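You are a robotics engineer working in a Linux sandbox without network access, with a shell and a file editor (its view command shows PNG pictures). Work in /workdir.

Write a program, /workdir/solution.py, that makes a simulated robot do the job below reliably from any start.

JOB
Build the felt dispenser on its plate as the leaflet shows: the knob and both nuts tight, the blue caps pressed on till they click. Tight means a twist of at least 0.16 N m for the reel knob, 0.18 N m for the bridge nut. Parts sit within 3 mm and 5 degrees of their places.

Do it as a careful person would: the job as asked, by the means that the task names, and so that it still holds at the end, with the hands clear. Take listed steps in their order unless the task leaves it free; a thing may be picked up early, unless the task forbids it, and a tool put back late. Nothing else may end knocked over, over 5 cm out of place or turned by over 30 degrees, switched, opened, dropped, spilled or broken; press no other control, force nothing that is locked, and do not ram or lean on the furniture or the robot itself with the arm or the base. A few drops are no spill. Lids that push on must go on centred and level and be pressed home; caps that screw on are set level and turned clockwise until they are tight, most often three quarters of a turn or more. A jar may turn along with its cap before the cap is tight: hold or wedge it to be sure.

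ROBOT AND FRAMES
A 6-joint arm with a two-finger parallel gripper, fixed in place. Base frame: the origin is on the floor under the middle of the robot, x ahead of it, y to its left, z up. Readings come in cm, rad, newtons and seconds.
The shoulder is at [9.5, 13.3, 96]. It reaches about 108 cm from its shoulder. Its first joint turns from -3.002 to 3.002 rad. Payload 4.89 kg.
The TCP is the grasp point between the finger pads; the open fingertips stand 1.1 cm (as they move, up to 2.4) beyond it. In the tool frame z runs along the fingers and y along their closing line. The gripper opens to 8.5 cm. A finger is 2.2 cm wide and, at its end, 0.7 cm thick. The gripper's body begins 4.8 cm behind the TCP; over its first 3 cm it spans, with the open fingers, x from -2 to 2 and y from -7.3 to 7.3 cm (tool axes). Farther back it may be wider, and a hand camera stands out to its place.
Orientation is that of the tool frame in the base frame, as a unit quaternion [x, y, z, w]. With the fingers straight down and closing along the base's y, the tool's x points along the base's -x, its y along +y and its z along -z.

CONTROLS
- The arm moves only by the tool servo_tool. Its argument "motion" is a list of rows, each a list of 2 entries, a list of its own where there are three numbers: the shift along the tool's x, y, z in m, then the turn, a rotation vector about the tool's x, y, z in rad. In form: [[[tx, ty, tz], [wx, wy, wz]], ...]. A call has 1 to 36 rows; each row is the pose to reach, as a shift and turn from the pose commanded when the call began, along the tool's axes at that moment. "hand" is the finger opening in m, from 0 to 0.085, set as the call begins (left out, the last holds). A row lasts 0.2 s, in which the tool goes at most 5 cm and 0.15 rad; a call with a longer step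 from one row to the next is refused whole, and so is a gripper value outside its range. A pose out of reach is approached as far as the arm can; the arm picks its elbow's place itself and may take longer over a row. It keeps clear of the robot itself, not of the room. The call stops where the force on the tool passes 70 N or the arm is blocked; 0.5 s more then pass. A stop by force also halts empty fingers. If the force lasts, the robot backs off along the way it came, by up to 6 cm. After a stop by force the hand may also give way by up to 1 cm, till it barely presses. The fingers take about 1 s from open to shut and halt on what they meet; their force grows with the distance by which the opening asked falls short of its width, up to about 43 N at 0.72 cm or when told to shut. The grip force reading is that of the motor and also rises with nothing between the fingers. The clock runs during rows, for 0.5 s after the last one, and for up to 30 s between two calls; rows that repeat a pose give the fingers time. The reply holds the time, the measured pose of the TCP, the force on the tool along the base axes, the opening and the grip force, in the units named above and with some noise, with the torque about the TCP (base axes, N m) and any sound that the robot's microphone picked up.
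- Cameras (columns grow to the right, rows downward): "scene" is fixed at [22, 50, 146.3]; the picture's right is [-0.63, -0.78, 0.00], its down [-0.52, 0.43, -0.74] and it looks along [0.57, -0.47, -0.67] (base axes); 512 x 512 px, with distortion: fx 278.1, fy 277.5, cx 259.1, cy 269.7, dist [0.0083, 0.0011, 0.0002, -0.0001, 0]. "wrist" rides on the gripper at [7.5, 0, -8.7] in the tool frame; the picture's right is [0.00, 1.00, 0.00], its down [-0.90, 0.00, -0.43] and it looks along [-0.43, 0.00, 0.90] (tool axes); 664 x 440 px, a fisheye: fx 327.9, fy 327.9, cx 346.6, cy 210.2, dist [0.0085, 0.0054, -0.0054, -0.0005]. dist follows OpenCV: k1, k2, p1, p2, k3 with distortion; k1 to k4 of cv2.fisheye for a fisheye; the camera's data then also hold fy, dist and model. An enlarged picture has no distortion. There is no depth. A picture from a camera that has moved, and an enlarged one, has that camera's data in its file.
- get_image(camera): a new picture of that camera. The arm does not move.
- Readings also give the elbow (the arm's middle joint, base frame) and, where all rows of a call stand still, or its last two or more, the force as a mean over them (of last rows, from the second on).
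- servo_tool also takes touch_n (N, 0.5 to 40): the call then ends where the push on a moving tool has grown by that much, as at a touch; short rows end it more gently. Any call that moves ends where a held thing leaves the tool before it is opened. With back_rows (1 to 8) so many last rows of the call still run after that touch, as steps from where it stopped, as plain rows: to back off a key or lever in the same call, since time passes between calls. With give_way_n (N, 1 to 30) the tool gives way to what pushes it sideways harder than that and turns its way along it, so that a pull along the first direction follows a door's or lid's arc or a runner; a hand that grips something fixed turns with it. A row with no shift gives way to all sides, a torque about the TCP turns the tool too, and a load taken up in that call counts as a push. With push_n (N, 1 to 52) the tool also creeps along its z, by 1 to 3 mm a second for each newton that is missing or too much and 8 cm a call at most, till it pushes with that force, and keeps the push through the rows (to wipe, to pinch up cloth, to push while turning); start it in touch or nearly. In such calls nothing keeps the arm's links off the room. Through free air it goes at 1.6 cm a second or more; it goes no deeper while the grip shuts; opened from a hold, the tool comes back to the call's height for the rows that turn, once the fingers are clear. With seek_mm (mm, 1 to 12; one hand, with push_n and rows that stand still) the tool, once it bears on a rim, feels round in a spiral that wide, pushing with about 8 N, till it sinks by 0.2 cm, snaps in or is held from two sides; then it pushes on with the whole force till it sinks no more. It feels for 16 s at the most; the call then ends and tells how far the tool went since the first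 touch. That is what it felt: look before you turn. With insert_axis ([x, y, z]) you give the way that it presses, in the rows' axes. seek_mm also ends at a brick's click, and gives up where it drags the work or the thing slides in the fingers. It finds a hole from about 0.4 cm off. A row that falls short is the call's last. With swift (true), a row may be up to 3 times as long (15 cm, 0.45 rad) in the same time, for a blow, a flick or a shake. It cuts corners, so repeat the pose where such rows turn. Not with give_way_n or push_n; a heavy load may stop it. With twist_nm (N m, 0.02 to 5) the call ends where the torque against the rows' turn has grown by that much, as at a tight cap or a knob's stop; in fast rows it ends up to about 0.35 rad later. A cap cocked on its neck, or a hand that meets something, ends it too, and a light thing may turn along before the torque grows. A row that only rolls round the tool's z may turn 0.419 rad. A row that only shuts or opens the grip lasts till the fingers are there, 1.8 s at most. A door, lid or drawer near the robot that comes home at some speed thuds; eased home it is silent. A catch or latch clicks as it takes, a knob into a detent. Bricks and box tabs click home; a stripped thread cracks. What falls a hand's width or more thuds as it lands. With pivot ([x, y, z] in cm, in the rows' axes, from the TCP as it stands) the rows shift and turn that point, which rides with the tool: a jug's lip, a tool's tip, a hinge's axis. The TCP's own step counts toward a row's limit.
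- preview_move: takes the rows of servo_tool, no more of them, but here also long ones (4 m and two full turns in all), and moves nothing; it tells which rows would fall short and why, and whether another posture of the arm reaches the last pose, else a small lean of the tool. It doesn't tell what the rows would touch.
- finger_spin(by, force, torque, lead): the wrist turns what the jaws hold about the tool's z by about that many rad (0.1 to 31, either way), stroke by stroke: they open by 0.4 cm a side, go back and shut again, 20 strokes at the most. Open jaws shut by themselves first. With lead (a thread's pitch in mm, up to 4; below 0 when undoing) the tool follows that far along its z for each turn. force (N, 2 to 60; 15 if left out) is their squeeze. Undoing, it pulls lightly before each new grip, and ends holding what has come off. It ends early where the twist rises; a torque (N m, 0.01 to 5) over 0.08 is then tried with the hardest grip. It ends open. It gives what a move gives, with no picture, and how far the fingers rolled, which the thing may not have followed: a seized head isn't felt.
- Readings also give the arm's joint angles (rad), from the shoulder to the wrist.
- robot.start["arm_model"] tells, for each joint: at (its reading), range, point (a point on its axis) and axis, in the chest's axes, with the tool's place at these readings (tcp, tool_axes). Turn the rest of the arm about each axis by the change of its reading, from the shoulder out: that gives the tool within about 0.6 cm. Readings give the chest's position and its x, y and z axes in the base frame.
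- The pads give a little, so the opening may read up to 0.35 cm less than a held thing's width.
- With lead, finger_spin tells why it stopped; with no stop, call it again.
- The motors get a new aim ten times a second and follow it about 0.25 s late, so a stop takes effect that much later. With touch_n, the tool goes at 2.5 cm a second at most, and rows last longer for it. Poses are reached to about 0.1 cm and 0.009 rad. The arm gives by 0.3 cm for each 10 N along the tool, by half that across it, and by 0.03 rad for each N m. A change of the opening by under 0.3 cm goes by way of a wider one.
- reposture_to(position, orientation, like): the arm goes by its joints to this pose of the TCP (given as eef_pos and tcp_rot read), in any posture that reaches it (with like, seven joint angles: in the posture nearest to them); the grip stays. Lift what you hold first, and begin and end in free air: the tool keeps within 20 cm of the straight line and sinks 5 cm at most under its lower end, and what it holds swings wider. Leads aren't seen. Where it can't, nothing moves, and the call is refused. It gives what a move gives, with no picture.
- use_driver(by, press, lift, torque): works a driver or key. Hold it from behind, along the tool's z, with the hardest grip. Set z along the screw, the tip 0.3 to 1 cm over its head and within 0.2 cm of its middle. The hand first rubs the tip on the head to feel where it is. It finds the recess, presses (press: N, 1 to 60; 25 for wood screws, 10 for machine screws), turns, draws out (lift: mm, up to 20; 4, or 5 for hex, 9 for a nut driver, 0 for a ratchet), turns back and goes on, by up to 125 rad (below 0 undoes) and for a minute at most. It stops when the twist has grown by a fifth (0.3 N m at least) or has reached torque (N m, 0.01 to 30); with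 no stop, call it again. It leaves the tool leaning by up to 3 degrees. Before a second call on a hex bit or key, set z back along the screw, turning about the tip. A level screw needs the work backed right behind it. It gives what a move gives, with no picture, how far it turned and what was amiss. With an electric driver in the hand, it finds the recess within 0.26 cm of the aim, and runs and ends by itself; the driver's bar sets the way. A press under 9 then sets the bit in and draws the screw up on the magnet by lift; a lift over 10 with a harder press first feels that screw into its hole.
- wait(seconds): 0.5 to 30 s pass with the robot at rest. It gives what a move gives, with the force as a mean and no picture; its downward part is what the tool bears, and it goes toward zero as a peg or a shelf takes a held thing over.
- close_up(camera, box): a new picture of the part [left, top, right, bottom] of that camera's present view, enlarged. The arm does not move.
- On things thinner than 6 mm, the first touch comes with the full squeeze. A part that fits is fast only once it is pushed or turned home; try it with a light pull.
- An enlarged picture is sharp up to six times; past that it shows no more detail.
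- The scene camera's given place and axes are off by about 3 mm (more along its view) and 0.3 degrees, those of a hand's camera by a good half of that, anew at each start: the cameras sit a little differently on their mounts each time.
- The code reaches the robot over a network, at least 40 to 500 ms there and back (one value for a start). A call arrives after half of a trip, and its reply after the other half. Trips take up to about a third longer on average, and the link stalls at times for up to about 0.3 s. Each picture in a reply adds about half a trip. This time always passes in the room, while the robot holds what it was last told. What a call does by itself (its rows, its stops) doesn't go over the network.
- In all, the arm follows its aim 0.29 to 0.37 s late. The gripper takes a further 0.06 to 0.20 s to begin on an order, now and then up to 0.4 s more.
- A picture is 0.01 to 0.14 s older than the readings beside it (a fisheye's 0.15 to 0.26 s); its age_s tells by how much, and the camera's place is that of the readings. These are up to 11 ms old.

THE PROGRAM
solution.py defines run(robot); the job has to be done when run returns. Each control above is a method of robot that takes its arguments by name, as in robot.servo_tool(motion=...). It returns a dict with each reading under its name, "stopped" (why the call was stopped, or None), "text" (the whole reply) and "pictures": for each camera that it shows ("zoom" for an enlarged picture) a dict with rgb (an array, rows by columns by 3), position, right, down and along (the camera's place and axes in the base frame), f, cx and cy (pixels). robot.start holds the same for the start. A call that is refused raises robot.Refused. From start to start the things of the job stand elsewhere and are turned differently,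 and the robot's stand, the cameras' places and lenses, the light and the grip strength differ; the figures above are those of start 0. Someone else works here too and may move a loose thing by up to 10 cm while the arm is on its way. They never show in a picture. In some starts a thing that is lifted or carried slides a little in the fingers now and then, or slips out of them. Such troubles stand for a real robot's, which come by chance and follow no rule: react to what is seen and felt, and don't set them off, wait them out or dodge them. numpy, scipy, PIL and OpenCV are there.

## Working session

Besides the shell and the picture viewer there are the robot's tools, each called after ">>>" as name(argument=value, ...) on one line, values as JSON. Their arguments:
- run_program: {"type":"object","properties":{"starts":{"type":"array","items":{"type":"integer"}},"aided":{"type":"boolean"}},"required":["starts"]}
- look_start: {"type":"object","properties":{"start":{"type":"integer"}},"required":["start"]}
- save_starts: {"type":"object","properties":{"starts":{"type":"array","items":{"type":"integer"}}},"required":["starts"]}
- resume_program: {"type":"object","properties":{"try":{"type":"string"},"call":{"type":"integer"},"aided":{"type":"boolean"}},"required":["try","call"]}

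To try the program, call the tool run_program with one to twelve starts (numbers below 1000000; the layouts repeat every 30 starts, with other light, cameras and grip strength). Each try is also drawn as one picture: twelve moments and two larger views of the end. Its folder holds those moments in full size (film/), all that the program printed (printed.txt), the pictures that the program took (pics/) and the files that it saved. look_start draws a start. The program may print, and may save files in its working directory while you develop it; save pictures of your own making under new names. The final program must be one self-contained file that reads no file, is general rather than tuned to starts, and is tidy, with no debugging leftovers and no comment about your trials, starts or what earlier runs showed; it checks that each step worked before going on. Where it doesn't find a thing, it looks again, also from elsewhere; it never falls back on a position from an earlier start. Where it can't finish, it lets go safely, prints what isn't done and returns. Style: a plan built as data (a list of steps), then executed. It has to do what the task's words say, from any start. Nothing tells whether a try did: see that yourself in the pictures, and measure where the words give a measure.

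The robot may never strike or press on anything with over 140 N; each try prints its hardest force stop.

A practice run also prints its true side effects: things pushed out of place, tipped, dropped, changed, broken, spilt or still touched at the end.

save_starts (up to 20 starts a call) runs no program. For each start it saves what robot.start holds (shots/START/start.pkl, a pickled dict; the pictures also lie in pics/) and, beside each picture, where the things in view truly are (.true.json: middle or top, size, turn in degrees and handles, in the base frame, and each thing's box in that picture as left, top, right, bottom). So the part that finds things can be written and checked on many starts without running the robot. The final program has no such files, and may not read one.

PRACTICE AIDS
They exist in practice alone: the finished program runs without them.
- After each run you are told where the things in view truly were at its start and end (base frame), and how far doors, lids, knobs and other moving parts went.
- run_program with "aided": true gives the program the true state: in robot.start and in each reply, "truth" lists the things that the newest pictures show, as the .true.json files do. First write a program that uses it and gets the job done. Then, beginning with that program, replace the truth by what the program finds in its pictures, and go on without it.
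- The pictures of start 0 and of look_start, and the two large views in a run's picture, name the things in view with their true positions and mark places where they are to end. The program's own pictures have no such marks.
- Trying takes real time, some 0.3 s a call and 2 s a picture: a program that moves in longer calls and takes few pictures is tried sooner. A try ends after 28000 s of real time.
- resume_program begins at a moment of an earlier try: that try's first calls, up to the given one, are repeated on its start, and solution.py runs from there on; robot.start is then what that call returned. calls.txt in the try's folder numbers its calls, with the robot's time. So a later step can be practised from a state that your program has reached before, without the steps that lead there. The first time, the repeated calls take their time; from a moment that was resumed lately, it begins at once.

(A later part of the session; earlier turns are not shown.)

```bash
cd /workdir && wc -l src/*.py dev/*.py && cat src/00_head.py src/10_vision.py src/20_plate.py
```

```text
   13 src/00_head.py
  171 src/10_vision.py
  122 src/20_plate.py
  256 src/30_parts.py
   99 src/40_hand.py
  159 src/50_arm.py
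  158 src/60_cell.py
  251 src/70_job.py
   46 dev/ba.py
   42 dev/base.py
   18 dev/c1.py
   21 dev/c2.py
   22 dev/col.py
   26 dev/dbg.py
   33 dev/det.py
   17 dev/lib.py
   13 dev/mont.py
   36 dev/pg.py
   32 dev/t1.py
   27 dev/tri.py
 1562 total
"""Builds the felt dispenser on its plate, in the order of the leaflet.

Lengths are in cm and angles in rad, in the robot's base frame unless said otherwise.
"""
from collections import namedtuple

import cv2
import numpy as np
from scipy import ndimage
from scipy.spatial import cKDTree
from scipy.spatial.transform import Rotation


# --------------------------------------------------------------------------
# Pictures and edge fitting
# --------------------------------------------------------------------------

def unit(v):
    return v / np.maximum(np.linalg.norm(v, axis=-1, keepdims=True), 1e-12)


def wrap(angle, period=2 * np.pi):
    return (angle + period / 2) % period - period / 2


def rot_z(angle):
    return Rotation.from_euler("z", angle).as_matrix()


def rot_of(vector):
    return Rotation.from_rotvec(vector).as_matrix()


class Pose:
    """A rigid placement: position p (cm) and rotation matrix R."""

    def __init__(self, p, R=None):
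        self.p = np.array(p, float)
        self.R = np.eye(3) if R is None else np.array(R, float)

    def __call__(self, points):
        return np.asarray(points, float) @ self.R.T + self.p

    def __mul__(self, other):
        return Pose(self(other.p), self.R @ other.R)

    def inv(self):
        return Pose(-self.R.T @ self.p, self.R.T)

    def nudged(self, step):
        """Shifted by step[:3] and turned by step[3:], both in its own axes."""
        return self * Pose(step[:3], rot_of(step[3:]))

    def shifted(self, by):
        return Pose(self.p + by, self.R)

    @property
    def yaw(self):
        return float(np.arctan2(self.R[1, 0], self.R[0, 0]))

    @property
    def tilt(self):
        return float(np.arccos(np.clip(self.R[2, 2], -1, 1)))


class View:
    """A picture with its camera; `mount` corrects the camera's given place."""

    def __init__(self, picture, mount=None):
        self.picture = picture
        self.rgb = np.asarray(picture["rgb"])
        axes = np.array([picture["right"], picture["down"], picture["along"]], float).T
        self.given = Pose(picture["position"], Rotation.from_matrix(axes).as_matrix())
        self.camera = self.given if mount is None else self.given * mount
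        self.f = float(picture["f"])
        self.log = np.log(cv2.GaussianBlur(self.rgb.astype(np.float32), (0, 0), 0.8) + 10)

    def project(self, points, camera=None):
        camera = camera or self.camera
        x, y, z = np.moveaxis((np.asarray(points, float) - camera.p) @ camera.R, -1, 0)
        k = self.picture.get("dist")
        if self.picture.get("model") == "fisheye":
            r = np.hypot(x, y) + 1e-9
            t = np.arctan2(r, z)
            gain = t * (1 + k[0] * t**2 + k[1] * t**4 + k[2] * t**6 + k[3] * t**8) / r
        else:
            gain = 1 / np.maximum(z, 1e-3)
            if k is not None:
                r2 = np.minimum((x * x + y * y) * gain**2, 9.0)
                gain = gain * (1 + k[0] * r2 + k[1] * r2**2)
        return np.stack([x * gain * self.f + self.picture["cx"],
                         y * gain * self.picture.get("fy", self.f) + self.picture["cy"]], -1)

    def inside(self, uv, margin=1.0):
        size = np.array(self.rgb.shape[1::-1]) - 1
        return np.all((uv >= margin) & (uv <= size - margin), -1)

    def px_per_cm(self, point):
        return self.f / max((np.asarray(point) - self.camera.p) @ self.camera.R[:, 2], 1.0)


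def sample(image, uv):
    """Bilinear values of an image at pixel places of any shape."""
    flat = np.clip(uv.reshape(-1, 2), -5, 5000).astype(np.float32)
    count = len(flat)
    grid = np.zeros((-(-max(count, 1) // 1024) * 1024, 2), np.float32)
    grid[:count] = flat
    out = cv2.remap(image, grid.reshape(-1, 1024, 2), None, cv2.INTER_LINEAR,
                    borderMode=cv2.BORDER_REPLICATE)
    return out.reshape((-1,) + image.shape[2:])[:count].reshape(uv.shape[:-1] + image.shape[2:])


def rim(eye, r, z, half=0, at=(0, 0), count=36):
    """Points and tangents of a level circle: all, its near (1) or its far (-1) half."""
    facing = np.arctan2(eye[1] - at[1], eye[0] - at[0])
    if half:
        t = facing + (half < 0) * np.pi + np.linspace(-1.3, 1.3, count // 2)
    else:
        t = facing + np.arange(count) * 2 * np.pi / count
    c, s = np.cos(t), np.sin(t)
    return np.c_[at[0] + r * c, at[1] + r * s, z + 0 * t, -s, c, 0 * t]


def flanks(eye, r, z0, z1, at=(0, 0), count=8):
    """Points and tangents of the two outlines of an upright cylinder."""
    away = np.hypot(eye[0] - at[0], eye[1] - at[1])
    if away < 2 * r + 0.12 * (eye[2] - z1):
        return np.zeros((0, 6))
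    facing = np.arctan2(eye[1] - at[1], eye[0] - at[0])
    side = np.repeat([1.0, -1.0], count)
    t = facing + side * np.arccos(r / away)
    z = np.tile(np.linspace(z0, z1, count), 2)
    return np.c_[at[0] + r * np.cos(t), at[1] + r * np.sin(t), z, 0 * t, 0 * t, side]


def line(a, b, count):
    a, b = np.array(a, float), np.array(b, float)
    t = (np.arange(count)[:, None] + 0.5) / count
    return np.c_[a + t * (b - a), np.tile(unit(b - a), (count, 1))]


def find_edges(view, points, tangents, reach):
    """Across each model edge: its pixel, its normal, and the picture's edges along that."""
    uv = view.project(points)
    along = unit(view.project(points + 0.01 * tangents) - uv)
    normal = np.c_[along[:, 1], -along[:, 0]]
    steps = np.arange(-int(reach) - 2, int(reach) + 3.0)
    grid = (uv[:, None, None] + steps[None, :, None, None] * normal[:, None, None]
            + np.array([-2.0, 0.0, 2.0])[None, None, :, None] * along[:, None, None])
    colour = sample(view.log, grid).mean(2)
    slope = (colour[:, 2:] - colour[:, :-2]) / 2
    grey = slope.mean(-1, keepdims=True)
    strength = np.sqrt(grey[..., 0]**2 + 3 * ((slope - grey)**2).sum(-1))
    left, mid, right = strength[:, :-2], strength[:, 1:-1], strength[:, 2:]
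    peak = (mid > left) & (mid >= right) & view.inside(grid[:, 2:-2, 1], 3)
    place = steps[2:-2] + 0.5 * (left - right) / np.minimum(left - 2 * mid + right, -1e-6)
    weight = peak * np.clip((mid - 0.008) / 0.05, 0, 1) * np.sqrt(mid / (mid.max(1, keepdims=True) + 1e-6))
    return uv, normal, np.where(peak, place, 0), weight


def settle(jacobian, place, weight, scale, prior, start, spreads):
    """The step that lays model edges on picture edges, with ever stricter matching."""
    step = np.zeros(jacobian.shape[1])
    for spread in spreads:
        sigma = np.maximum(spread * scale, 0.9)
        for _ in range(3):
            near = weight * np.exp(-0.5 * ((place - (jacobian @ step)[:, None]) / sigma[:, None])**2)
            total = near.sum(1)
            aim = (near * place).sum(1) / (total + 1e-9)
            w = total / (total + 0.1) / sigma**2
            normal = jacobian.T @ (jacobian * w[:, None]) + np.diag(prior**-2.0)
            step = np.linalg.solve(normal, jacobian.T @ (w * aim) - start / prior**2)
    return step, np.minimum(near.max(1) * 2, 1)


def pixel_jacobian(view, points, normal, pose, of_camera=False):
    """How far edge points move across their edges for each nudge of the object or camera."""
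    base = view.project(pose(points))
    columns = []
    for nudge in np.eye(6) * 1e-4:
        moved = (view.project(pose(points), view.camera.nudged(nudge)) if of_camera
                 else view.project(pose.nudged(nudge)(points)))
        columns.append(((moved - base) * normal).sum(1) / 1e-4)
    return np.array(columns).T
# --------------------------------------------------------------------------
# The plate. Its frame: origin in the middle of its top, x to the right and
# y to the back as the leaflet draws it.
# --------------------------------------------------------------------------

BENCH_HEIGHT_GUESS = 74.0
PLATE_HALF = (14.37, 8.39)
PLATE_ABOVE_BENCH = 3.0
COLLAR_RADIUS, COLLAR_HEIGHT = 0.78, 1.9

Post = namedtuple("Post", "at radius height collar")
POSTS = {
    "spindle": Post((-8.5, 0.0), 0.6, 8.1, False),
    "pawl pin": Post((-2.7, -4.8), 0.4, 2.0, False),
    "stop pin": Post((-6.19, -4.59), 0.28, 0.9, False),
    "front axle": Post((5.5, -1.65), 0.4, 5.8, True),
    "rear axle": Post((5.5, 1.65), 0.4, 5.8, True),
    "front stud": Post((5.5, -6.2), 0.4, 7.4, False),
    "rear stud": Post((5.5, 6.2), 0.4, 7.4, False),
    "rear guide axle": Post((-0.5, 5.0), 0.5, 5.8, True),
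    "right guide axle": Post((11.8, -2.0), 0.5, 5.8, True),
}


def plate_edges(eye):
    w, d = PLATE_HALF
    corners = np.array([(-w, -d, 0), (w, -d, 0), (w, d, 0), (-w, d, 0)])
    edges = []
    for a, b in zip(corners, np.roll(corners, -1, 0)):
        if np.cross(b - a, eye - a)[2] > 0:
            edges.append(line(a, b, 20))
    for post in POSTS.values():
        if post.collar:
            edges += [flanks(eye, COLLAR_RADIUS, 0.2, COLLAR_HEIGHT - 0.2, post.at, 6),
                      rim(eye, COLLAR_RADIUS, 0, 1, post.at, 20),
                      rim(eye, COLLAR_RADIUS, COLLAR_HEIGHT, -1, post.at, 12),
                      flanks(eye, post.radius, 2.9, 4.6, post.at, 5)]
        else:
            edges.append(flanks(eye, post.radius, 0.12 * post.height, 0.75 * post.height,
                                post.at, int(3 + post.height)))
    return np.vstack(edges)


def greenness(log):
    return log[..., 1] - (log[..., 0] + log[..., 2]) / 2


def bench_colour(view):
    """The logarithm of the bench's colour in a picture, or None if it shows no bench."""
    log = view.log[::3, ::3].reshape(-1, 3)
    green = log[(abs(greenness(log) - 0.16) < 0.06) & (abs(log[:, 0] - log[:, 2]) < 0.35)]
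    return np.median(green, 0) if len(green) > 200 else None


def map_from_above(view, frame, half, cell):
    """A picture laid onto the x-y plane of a frame: colours, what is seen, and the cells' places."""
    x, y = np.meshgrid(np.arange(-half[0], half[0], cell), np.arange(-half[1], half[1], cell))
    points = frame(np.stack([x, y, 0 * x], -1))
    uv = view.project(points)
    return sample(view.log, uv), view.inside(uv), points


def find_bench(view):
    """The middle of what a picture shows of the green bench top, or None."""
    log, seen, points = map_from_above(view, Pose([0, 0, BENCH_HEIGHT_GUESS]), (130, 130), 1.0)
    green = seen & (greenness(log) > 0.09) & (log[..., 1] - log[..., 0] > 0)
    labels, count = ndimage.label(ndimage.binary_opening(green, iterations=2))
    if not count:
        return None
    sizes = np.bincount(labels.ravel())[1:]
    return points[labels == sizes.argmax() + 1].mean(0) if sizes.max() > 500 else None


def find_plate(view, near):
    """The pose of a plate-sized grey patch with bench all around it, or None."""
    bench = bench_colour(view)
    if bench is None:
        return None
    cell = 0.5
    frame = Pose([near[0], near[1], BENCH_HEIGHT_GUESS + PLATE_ABOVE_BENCH])
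    log, seen, points = map_from_above(view, frame, (60, 60), cell)
    log = log - bench
    green = (seen & (greenness(log) > -0.07)).astype(np.float32)
    grey = (seen & (abs(greenness(log) + 0.15) < 0.07) & (abs(log.mean(-1)) < 0.6)).astype(np.float32)
    x, y = np.meshgrid(*[np.arange(-22, 22.1, cell)] * 2)
    best = (0.0, None)
    for yaw in np.radians(np.arange(0, 180, 2.0)):
        u, v = x * np.cos(yaw) + y * np.sin(yaw), y * np.cos(yaw) - x * np.sin(yaw)
        out = np.maximum(abs(u) - PLATE_HALF[0], abs(v) - PLATE_HALF[1])
        inner, outer = (out < 0).astype(np.float32), ((out > 0) & (out < 3.5)).astype(np.float32)
        score = (cv2.filter2D(grey, -1, inner / inner.sum())
                 * cv2.filter2D(green, -1, outer / outer.sum()))
        if score.max() > best[0]:
            best = (score.max(), Pose(points.reshape(-1, 3)[score.argmax()], rot_z(yaw)))
    return best[1] if best[0] > 0.35 else None


def fit_plate(pictures, plate, mount, spreads, with_mount):
    """Refines the plate's pose, and the hand camera's mount; also gives the share of edges met."""
    views = [View(picture) for picture in pictures]
    prior = np.array([3, 3, 3, 1e-6, 1e-6, 0.2] + ([0.17] * 3 + [0.003] * 3 if with_mount else [1e-6] * 6))
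    share = 0.0
    for spread in spreads:
        parts = []
        for view in views:
            view.camera = view.given * mount
            edges = plate_edges(plate.inv()(view.camera.p))
            edges = edges[view.inside(view.project(plate(edges[:, :3])), 3)]
            if len(edges) < 10:
                continue
            scale = view.px_per_cm(plate.p)
            _, normal, place, weight = find_edges(view, plate(edges[:, :3]), edges[:, 3:] @ plate.R.T,
                                                  max(4, 2.5 * spread * 30))
            jacobian = np.c_[pixel_jacobian(view, edges[:, :3], normal, plate),
                             pixel_jacobian(view, edges[:, :3], normal, plate, of_camera=True)]
            parts.append((jacobian, place, weight, np.full(len(edges), scale)))
        if not parts:
            return plate, mount, 0.0
        start = np.r_[np.zeros(6), mount.p, Rotation.from_matrix(mount.R).as_rotvec()] * with_mount
        step, met = settle(*map(np.concatenate, zip(*parts)), prior, start, [spread, spread / 2])
        plate, mount, share = plate.nudged(step[:6]), mount.nudged(step[6:]), met.mean()
    return plate, mount, share
```

```bash
cd /workdir && cat src/30_parts.py src/40_hand.py
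```

```text
# --------------------------------------------------------------------------
# The parts. Their frames: origin under the bore, z along it.
# --------------------------------------------------------------------------

def drum(radius, low, high, at=(0, 0)):
    t = np.arange(24) * np.pi / 12
    ring = np.c_[at[0] + radius * np.cos(t), at[1] + radius * np.sin(t)]
    return np.vstack([np.c_[ring, np.full(24, z)] for z in (low, high)])


def block(x, y, z):
    return np.array([(a, b, c) for a in x for b in y for c in z], float)


def star(eye):
    t = np.linspace(0, 2 * np.pi, 48, endpoint=False)
    r, slope = 1.6 + 0.135 * np.cos(6 * t), -0.81 * np.sin(6 * t)
    c, s = np.cos(t), np.sin(t)
    near = c * eye[0] + s * eye[1] > 0
    return np.c_[r * c, r * s, np.where(near, 1.5, 2.7), slope * c - r * s, slope * s + r * c, 0 * t]


def rail(eye, x, half_width, height, count):
    """The long edges of a bar along x: both on top, and the lower one that faces the eye."""
    edges = [line((x[0], y, height), (x[1], y, height), count) for y in (-half_width, half_width)]
    if abs(eye[1]) > half_width + 0.15 * eye[2]:
        y = np.sign(eye[1]) * half_width
        edges.append(line((x[0], y, 0), (x[1], y, 0), count))
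    return np.vstack(edges)


def pawl_arm(eye):
    return np.vstack([rail(eye, (1.4, 4.2), 0.4, 0.8, 14), line((4.7, 0.4, 0.8), (5.07, -0.18, 0.8), 3)])


def bar_outline(eye):
    return np.vstack([rail(eye, (-7.4, 7.4), 1.2, 1.2, 24)]
                     + [line((x, -1.0, 1.2), (x, 1.0, 1.2), 5) for x in (-7.6, 7.6)]
                     + [rim(eye, 0.47, 1.2, 0, (x, 0), 16) for x in (-6.2, -1.65, 1.65, 6.2)])


class Kind(namedtuple("Kind", "name colour solids rims sides outline period width tips",
                      defaults=((), None, 0.0, 0.0, 0.0))):
    """A sort of part.

    solids: its convex pieces; rims (radius, z, half), sides (radius, z, z) and outline: its
    edges; period: the turn after which it looks the same (0 if round); width: what the fingers
    close on; tips: how high over its foot the fingertips stop.
    """

    @property
    def height(self):
        return max(solid[:, 2].max() for solid in self.solids)

    @property
    def radius(self):
        return max(np.hypot(solid[:, 0], solid[:, 1]).max() for solid in self.solids)

    def edges(self, eye):
        return np.vstack([rim(eye, *r) for r in self.rims] + [flanks(eye, *s) for s in self.sides]
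                         + ([self.outline(eye)] if self.outline else []))


RATCHET = Kind("ratchet wheel", "black", [drum(2.8, 0, 0.8), drum(1.3, 0.8, 2.0)],
               [(1.3, 2.0), (0.63, 2.0), (1.3, 0.8, 1)], [(1.3, 1.0, 1.8)], width=2.6, tips=1.1)
PAWL = Kind("pawl", "yellow", [drum(0.9, 0, 2.8), block((0, 4.9), (-0.4, 0.4), (0, 0.8))],
            [(0.43, 2.8), (0.8, 2.8, 1), (0.9, 2.7, -1), (0.9, 0, 1)], [(0.9, 1.0, 2.5)], pawl_arm,
            period=2 * np.pi, width=1.8, tips=1.1)
FLANGE = Kind("reel flange", "red", [drum(4.4, 0, 0.3), drum(1.2, 0.3, 2.6)],
              [(0.63, 2.6), (1.05, 2.6), (4.4, 0.3, -1), (4.4, 0.3, 1), (1.2, 0.3, 1)],
              [(1.2, 0.6, 2.2)], width=2.4, tips=0.9)
FELT = Kind("felt reel", "white", [drum(2.9, 0, 2.2)],
            [(1.26, 2.2), (2.9, 2.15), (2.9, 0, 1)], [(2.9, 0.3, 1.9)], width=5.8, tips=0.5)
KNOB = Kind("reel knob", "black", [drum(1.62, 1.5, 2.9), drum(0.95, 0, 1.5)],
            [(0.58, 2.93)], outline=star, period=np.pi / 3, width=3.15, tips=1.3)
PINCH = Kind("pinch roller", "black", [drum(1.5, 0, 3.0)],
             [(0.43, 3.0), (1.5, 2.92, -1), (1.5, 0.05, 1)], [(1.5, 0.3, 2.7)], width=3.0, tips=1.0)
KNURLED = Kind("knurled roller", "brass", [drum(1.48, 0, 3.0)],
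               [(0.43, 3.0), (1.4, 3.0), (1.47, 0, 1)], [(1.48, 0.3, 2.7)], width=3.0, tips=1.0)
SPACER = Kind("spacer", "steel", [drum(0.9, 4.7, 5.0), drum(0.9, 0, 4.7)],
              [(0.43, 5.0), (0.9, 4.9), (0.9, 0, 1)], [(0.9, 0.5, 4.6)], width=1.8, tips=2.8)
BAR = Kind("bridge bar", "orange", [block((-7.6, 7.6), (-1.2, 1.2), (0, 1.2))],
           [], outline=bar_outline, period=np.pi, width=2.4, tips=0.3)
NUT = Kind("bridge nut", "steel", [drum(1.22, 1.9, 2.0), drum(1.3, 0.7, 1.9), drum(0.9, 0, 0.7)],
           [(0.43, 2.0), (1.2, 2.0), (1.25, 0.7, 1)], [(1.28, 0.9, 1.7)], width=2.6, tips=0.6)
GUIDE = Kind("guide roller", "white", [drum(1.55, 0, 3.0)],
             [(0.53, 3.0), (1.6, 2.96, -1), (1.6, 2.7, 1), (1.6, 0, 1)], [(1.4, 0.6, 1.6)],
             width=3.0, tips=1.0)
CAP = Kind("axle cap", "blue", [drum(0.88, 0, 1.65)],
           [(0.7, 1.7), (0.9, 1.5, 1), (0.9, 0, 1)], [(0.9, 0.2, 1.3)], width=1.8, tips=0.45)
KINDS = (RATCHET, PAWL, FLANGE, FELT, KNOB, PINCH, KNURLED, SPACER, BAR, NUT, GUIDE, CAP)

# Ranges of lightness, greenness and warmth, as logarithms against the bench's colour.
COLOURS = {
    "bench": ((-1.1, 0.45), (-0.065, 0.09), (-0.15, 0.17)),
    "black": ((-9, -0.1), (-0.3, -0.075), (-0.15, 0.3)),
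    "steel": ((-0.9, 9), (-0.3, -0.06), (-0.1, 0.25)),
    "white": ((0.1, 9), (-0.3, -0.06), (-0.1, 0.3)),
    "brass": ((-1.2, 9), (-0.15, 0.25), (0.22, 0.75)),
    "yellow": ((-0.5, 9), (0.02, 0.5), (0.3, 1.4)),
    "orange": ((-1.0, 9), (-0.33, -0.05), (0.65, 9)),
    "red": ((-1.2, 9), (-9, -0.3), (0.35, 9)),
    "blue": ((-1.2, 9), (-0.5, 0.0), (-9, -0.25)),
}


def colour_match(log, colour):
    """From 0 to 1: how well colours, taken against the bench's, fit a named one."""
    features = (log.mean(-1), greenness(log), log[..., 0] - log[..., 2])
    match = np.ones(log.shape[:-1], np.float32)
    for value, (low, high), soft in zip(features, COLOURS[colour], (0.3, 0.04, 0.08)):
        match *= np.clip(np.minimum(value - low, high - value) / soft + 0.5, 0, 1)
    return match


def paint(view, solids, corner=(0, 0), shape=None):
    """The mask of convex solids in a picture, or in a window of it."""
    mask = np.zeros(shape or view.rgb.shape[:2], np.uint8)
    for solid in solids:
        uv = np.clip(view.project(solid) - corner, -3000, 3000)
        cv2.fillConvexPoly(mask, cv2.convexHull(np.round(uv * 8).astype(np.int32)), 1, shift=3)
    return mask


def grown(mask, pixels):
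    return (cv2.distanceTransform(1 - mask, cv2.DIST_L2, 3) <= pixels).astype(np.uint8)


def hit_level(view, uv, height):
    """Where the ray through a pixel of an undistorted picture meets a level plane."""
    ray = view.camera.R @ [(uv[0] - view.picture["cx"]) / view.f, (uv[1] - view.picture["cy"]) / view.f, 1]
    return view.camera.p + ray * (height - view.camera.p[2]) / ray[2]


Sighting = namedtuple("Sighting", "kind pose score")


class Colours:
    """An enlarged picture sorted by colour; `hidden` solids count neither way."""

    def __init__(self, view, bench, hidden):
        self.view = view
        self.log = cv2.GaussianBlur(view.log, (0, 0), 0.8) - bench
        self.known = (1 - grown(paint(view, hidden), 2)).astype(np.float32)
        self.maps = {}

    def __getitem__(self, colour):
        if colour not in self.maps:
            self.maps[colour] = colour_match(self.log, colour) * self.known
        return self.maps[colour]

    def slide(self, kind, pose, reach):
        """Slides a part's outline over the picture: the best score and the pose that has it."""
        view = self.view
        solids = [pose(solid) for solid in kind.solids]
        uv = view.project(np.vstack(solids))
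        middle = np.vstack(solids).mean(0)
        scale = view.px_per_cm(middle)
        shift, border = int(reach * scale) + 1, int(0.45 * scale) + 2
        corner = np.floor(uv.min(0)).astype(int) - border
        size = np.ceil(uv.max(0)).astype(int) + border - corner
        if size.max() > 900:
            return Sighting(kind, pose, 0.0)
        shape = (size[1], size[0])
        whole = paint(view, solids, corner, shape)
        upright = pose.R[2, 2] > 0.9
        body = paint(view, solids[:1], corner, shape) if kind.colour == "steel" and upright else whole
        ring = (grown(whole, border - 1) - grown(whole, 0.05 * scale)).astype(np.float32)
        bores = [pose(drum(r, z, z)) for r, z, *_ in kind.rims[:1]]
        body = (body * (1 - paint(view, bores, corner, shape))).astype(np.float32)

        def mean_over(image, stencil):
            window = cv2.warpAffine(image, np.c_[np.eye(2), shift - corner], tuple(size + 2 * shift))
            return cv2.matchTemplate(window, stencil, cv2.TM_CCORR) / max(stencil.sum(), 1)

        inside = mean_over(self[kind.colour], body) / np.maximum(mean_over(self.known, body), 0.8)
        seen = np.maximum(mean_over(self.known, ring), 0.5)
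        clear = 1 - mean_over(self[kind.colour], ring) / seen
        bench = mean_over(self["bench"], ring) / seen
        score = inside**2 * clear * np.clip(bench / 0.6, 0, 1)
        row, column = np.unravel_index(score.argmax(), score.shape)
        moved = hit_level(view, view.project(middle) + (column - shift, row - shift), middle[2]) - middle
        return Sighting(kind, pose.shifted(moved), float(score.max()))

    def seeds(self, kind, level):
        """Places and directions of patches that have a part's colour and about its size."""
        view, match = self.view, self[kind.colour]
        scale = view.px_per_cm(hit_level(view, np.array(match.shape[::-1]) / 2, level))
        size = min(kind.radius, 1.0 if kind.period > 2 else 9) * scale
        if kind.period > 2:
            labels, _ = ndimage.label(ndimage.binary_opening(match > 0.5))
            for label in np.flatnonzero(np.bincount(labels.ravel())[1:] > 2 * size**2) + 1:
                pixels = np.argwhere(labels == label)[::7, ::-1]
                points = np.array([hit_level(view, uv, level + 1) for uv in pixels[:: len(pixels) // 200 + 1]])
                axis = np.linalg.eigh(np.cov(points[:, :2].T))[1][:, 1]
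                yield points.mean(0), np.arctan2(axis[1], axis[0])
            return
        shrink = max(size / 4, 1)
        small = cv2.resize(match, None, fx=1 / shrink, fy=1 / shrink, interpolation=cv2.INTER_AREA)
        blob = (cv2.GaussianBlur(small, (0, 0), 0.7 * size / shrink)
                - cv2.GaussianBlur(small, (0, 0), 1.6 * size / shrink))
        peaks = np.argwhere((blob == ndimage.maximum_filter(blob, 7)) & (blob > 0.17))
        for peak in sorted(peaks, key=lambda p: -blob[tuple(p)])[:14]:
            top = kind.height if kind.colour == "steel" else kind.height / 2
            yield hit_level(view, (peak[::-1] + 0.5) * shrink, level + top), 0.0

    def find(self, kind, level):
        """Sightings of upright parts of one kind that stand on a level."""
        for point, yaw in self.seeds(kind, level):
            turns = [yaw] if kind.period < 2 else yaw + np.arange(0, kind.period, np.pi)
            tries = []
            for turn in turns:
                pose = Pose([point[0], point[1], level], rot_z(turn))
                tries.append(self.slide(kind, pose.nudged([-1.2 * (kind is PAWL), 0, 0, 0, 0, 0]), 1.2))
            best = max(tries, key=lambda s: s.score)
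            if best.score < 0.15:
                continue
            for step in (0.2, 0.1, 0.05, 0.025) if kind.period > 2 else ():
                best = max([best] + [self.slide(kind, best.pose.nudged([0, 0, 0, 0, 0, turn]), 0.5)
                                     for turn in (-step, step)], key=lambda s: s.score)
            yield self.slide(kind, best.pose, 0.3)


def fit_part(views, kind, pose, freedom, spreads=(0.15, 0.07, 0.035, 0.02), hidden=()):
    """Lays a part's edges on pictures; gives its pose and the share of edges met."""
    first, prior, share = pose, np.maximum(freedom, 1e-6), 0.0
    masks = [grown(paint(view, hidden), 3) for view in views]
    for spread in spreads:
        parts = []
        for view, mask in zip(views, masks):
            edges = kind.edges(pose.inv()(view.camera.p))
            uv = view.project(pose(edges[:, :3]))
            edges = edges[view.inside(uv, 3) & (sample(mask, uv) == 0)]
            if len(edges) < 12:
                continue
            scale = view.px_per_cm(pose.p)
            _, normal, place, weight = find_edges(view, pose(edges[:, :3]), edges[:, 3:] @ pose.R.T,
                                                  max(4, 2.5 * spread * scale))
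            parts.append((pixel_jacobian(view, edges[:, :3], normal, pose), place, weight,
                          np.full(len(edges), scale)))
        if not parts:
            return pose, 0.0
        gone = first.inv() * pose
        start = np.r_[gone.p, Rotation.from_matrix(gone.R).as_rotvec()]
        step, met = settle(*map(np.concatenate, zip(*parts)), prior, start, [spread, spread / 2])
        pose, share = pose.nudged(step), float(met.mean())
    return pose, share


def plate_solids(plate):
    w, d = PLATE_HALF
    solids = [block((-w - 0.15, w + 0.15), (-d - 0.15, d + 0.15), (-1.0, 0))]
    solids += [block((x - 1.6, x + 1.6), (y - 2.0, y + 2.0), (-PLATE_ABOVE_BENCH, -0.9))
               for x in (-12.5, 12.5) for y in (-9.0, 9.0)]
    solids += [drum(post.radius + 0.1, 0, post.height + 0.1, post.at) for post in POSTS.values()]
    return [plate(solid) for solid in solids]
# --------------------------------------------------------------------------
# The hand's shape, and what is in its way
# --------------------------------------------------------------------------

LEAFLET_HALF_WIDTH, LEAFLET_DEPTH, LEAFLET_HEIGHT = 20.8, 14.9, 25.9


def tip_reach(opening):
    """How far the fingertips stand beyond the TCP."""
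    return 2.42 - 5.715 + np.sqrt(5.715**2 - (opening / 2 - 0.5)**2)


def hand_boxes(opening):
    """Rows of x range, |y| range and lowest z in the tool frame; the boxes go on upward."""
    y, tip = opening / 2, tip_reach(opening)
    return np.array([(-1.1, 1.1, y, y + 0.8, tip),
                     (-1.1, 1.1, y, y + 1.5, tip - 1.3),
                     (-1.5, 1.5, y, y + 3.0, tip - 3.6),
                     (-2.0, 2.0, y, min(y + 4.5, 7.3), tip - 5.7),
                     (-2.0, 2.0, 0, 7.3, -4.8),
                     (-3.8, 3.8, 0, 4.5, -6.5),
                     (2.0, 10.5, 0, 1.8, -7.6),
                     (-6.0, 6.0, 0, 6.0, -14.0)])


def hand_solids(tcp, opening):
    """The parts of the hand that its own camera sees."""
    return [tcp(block((x0, x1), (side * y0, side * y1), (-6.0, z)))
            for x0, x1, y0, y1, z in hand_boxes(opening)[:5] for side in (-1, 1)]


def clearance(tcp, boxes, points):
    """The least distance between the hand's boxes and obstacle points."""
    points = points[np.hypot(*(points[:, :2] - tcp.p[:2]).T) < 22]
    if not len(points):
        return 9.0
    x, y, z = tcp.inv()(points).T[:, :, None]
    dx = np.maximum(np.maximum(boxes[:, 0] - x, x - boxes[:, 1]), 0)
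    dy = np.maximum(np.maximum(boxes[:, 2] - abs(y), abs(y) - boxes[:, 3]), 0)
    return float(np.sqrt((dx**2 + dy**2 + np.maximum(z - boxes[:, 4], 0)**2).min()))


def roof(solids, pitch=0.7):
    """Points that cover convex solids from above."""
    points = [np.zeros((0, 3))]
    for solid in solids:
        hull = cv2.convexHull(solid[:, :2].astype(np.float32))[:, 0].astype(float)
        ahead = np.roll(hull, -1, 0)
        grid = np.stack(np.meshgrid(*[np.arange(low, high, pitch) for low, high
                                      in zip(hull.min(0), hull.max(0))]), -1).reshape(-1, 1, 2)
        side = (ahead - hull)[:, 0] * (grid - hull)[..., 1] - (ahead - hull)[:, 1] * (grid - hull)[..., 0]
        flat = [grid[(side >= 0).all(1) | (side <= 0).all(1), 0]]
        flat += [np.linspace(a, b, int(np.linalg.norm(b - a) / pitch) + 1, endpoint=False)
                 for a, b in zip(hull, ahead)]
        flat = np.vstack(flat)
        points.append(np.c_[flat, np.full(len(flat), solid[:, 2].max())])
    return np.vstack(points)


def leaflet_points(leaflet):
    x, t = np.meshgrid(np.linspace(-1, 1, 30) * (LEAFLET_HALF_WIDTH + 0.5), np.linspace(0, 1, 22))
    face = np.c_[x.ravel(), LEAFLET_DEPTH * t.ravel() - 0.3, LEAFLET_HEIGHT * t.ravel() + 0.3]
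    return leaflet(np.vstack([face, face[::3] * [1, 1.3, 0.01]]))


class BenchMap:
    """The bench top as several pictures show it from above."""
    CELL = 0.5

    def __init__(self, views, frame):
        self.frame = frame
        sums = 0
        for view in views:
            colour = bench_colour(view)
            log, seen, self.points = map_from_above(view, frame, (75, 50), self.CELL)
            if colour is not None:
                sums = sums + seen * np.array([np.ones(seen.shape), colour_match(log - colour, "bench"),
                                               colour_match(log - colour, "white")])
        self.green, self.white = (sums[1:] / np.maximum(sums[0], 1)).astype(np.float32)
        self.outline = cv2.convexHull(
            self.points[ndimage.binary_opening(self.green > 0.6, iterations=3)][:, :2].astype(np.float32))

    def depth_inside(self, point):
        return cv2.pointPolygonTest(self.outline, (float(point[0]), float(point[1])), True)

    def leaflet(self):
        """The pose of the middle of the leaflet's lower edge, y pointing to its back, or None."""
        x, y = np.meshgrid(*[np.arange(-26, 26.1, self.CELL)] * 2)
        best = (0.25, None)
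        for yaw in np.radians(np.arange(-50, 51, 2.0)):
            u, v = x * np.cos(yaw) + y * np.sin(yaw), y * np.cos(yaw) - x * np.sin(yaw)
            sheet = (abs(u) < LEAFLET_HALF_WIDTH) & (v > 0) & (v < 2)
            around = (abs(u) < LEAFLET_HALF_WIDTH + 4) & (v > -2) & (v < 2) & ~sheet
            score = (cv2.filter2D(self.white, -1, sheet / sheet.sum())
                     * cv2.filter2D(self.green, -1, around / around.sum()))
            if score.max() > best[0]:
                best = (score.max(), Pose(self.points.reshape(-1, 3)[score.argmax()],
                                          self.frame.R @ rot_z(yaw)))
        return best[1]
```

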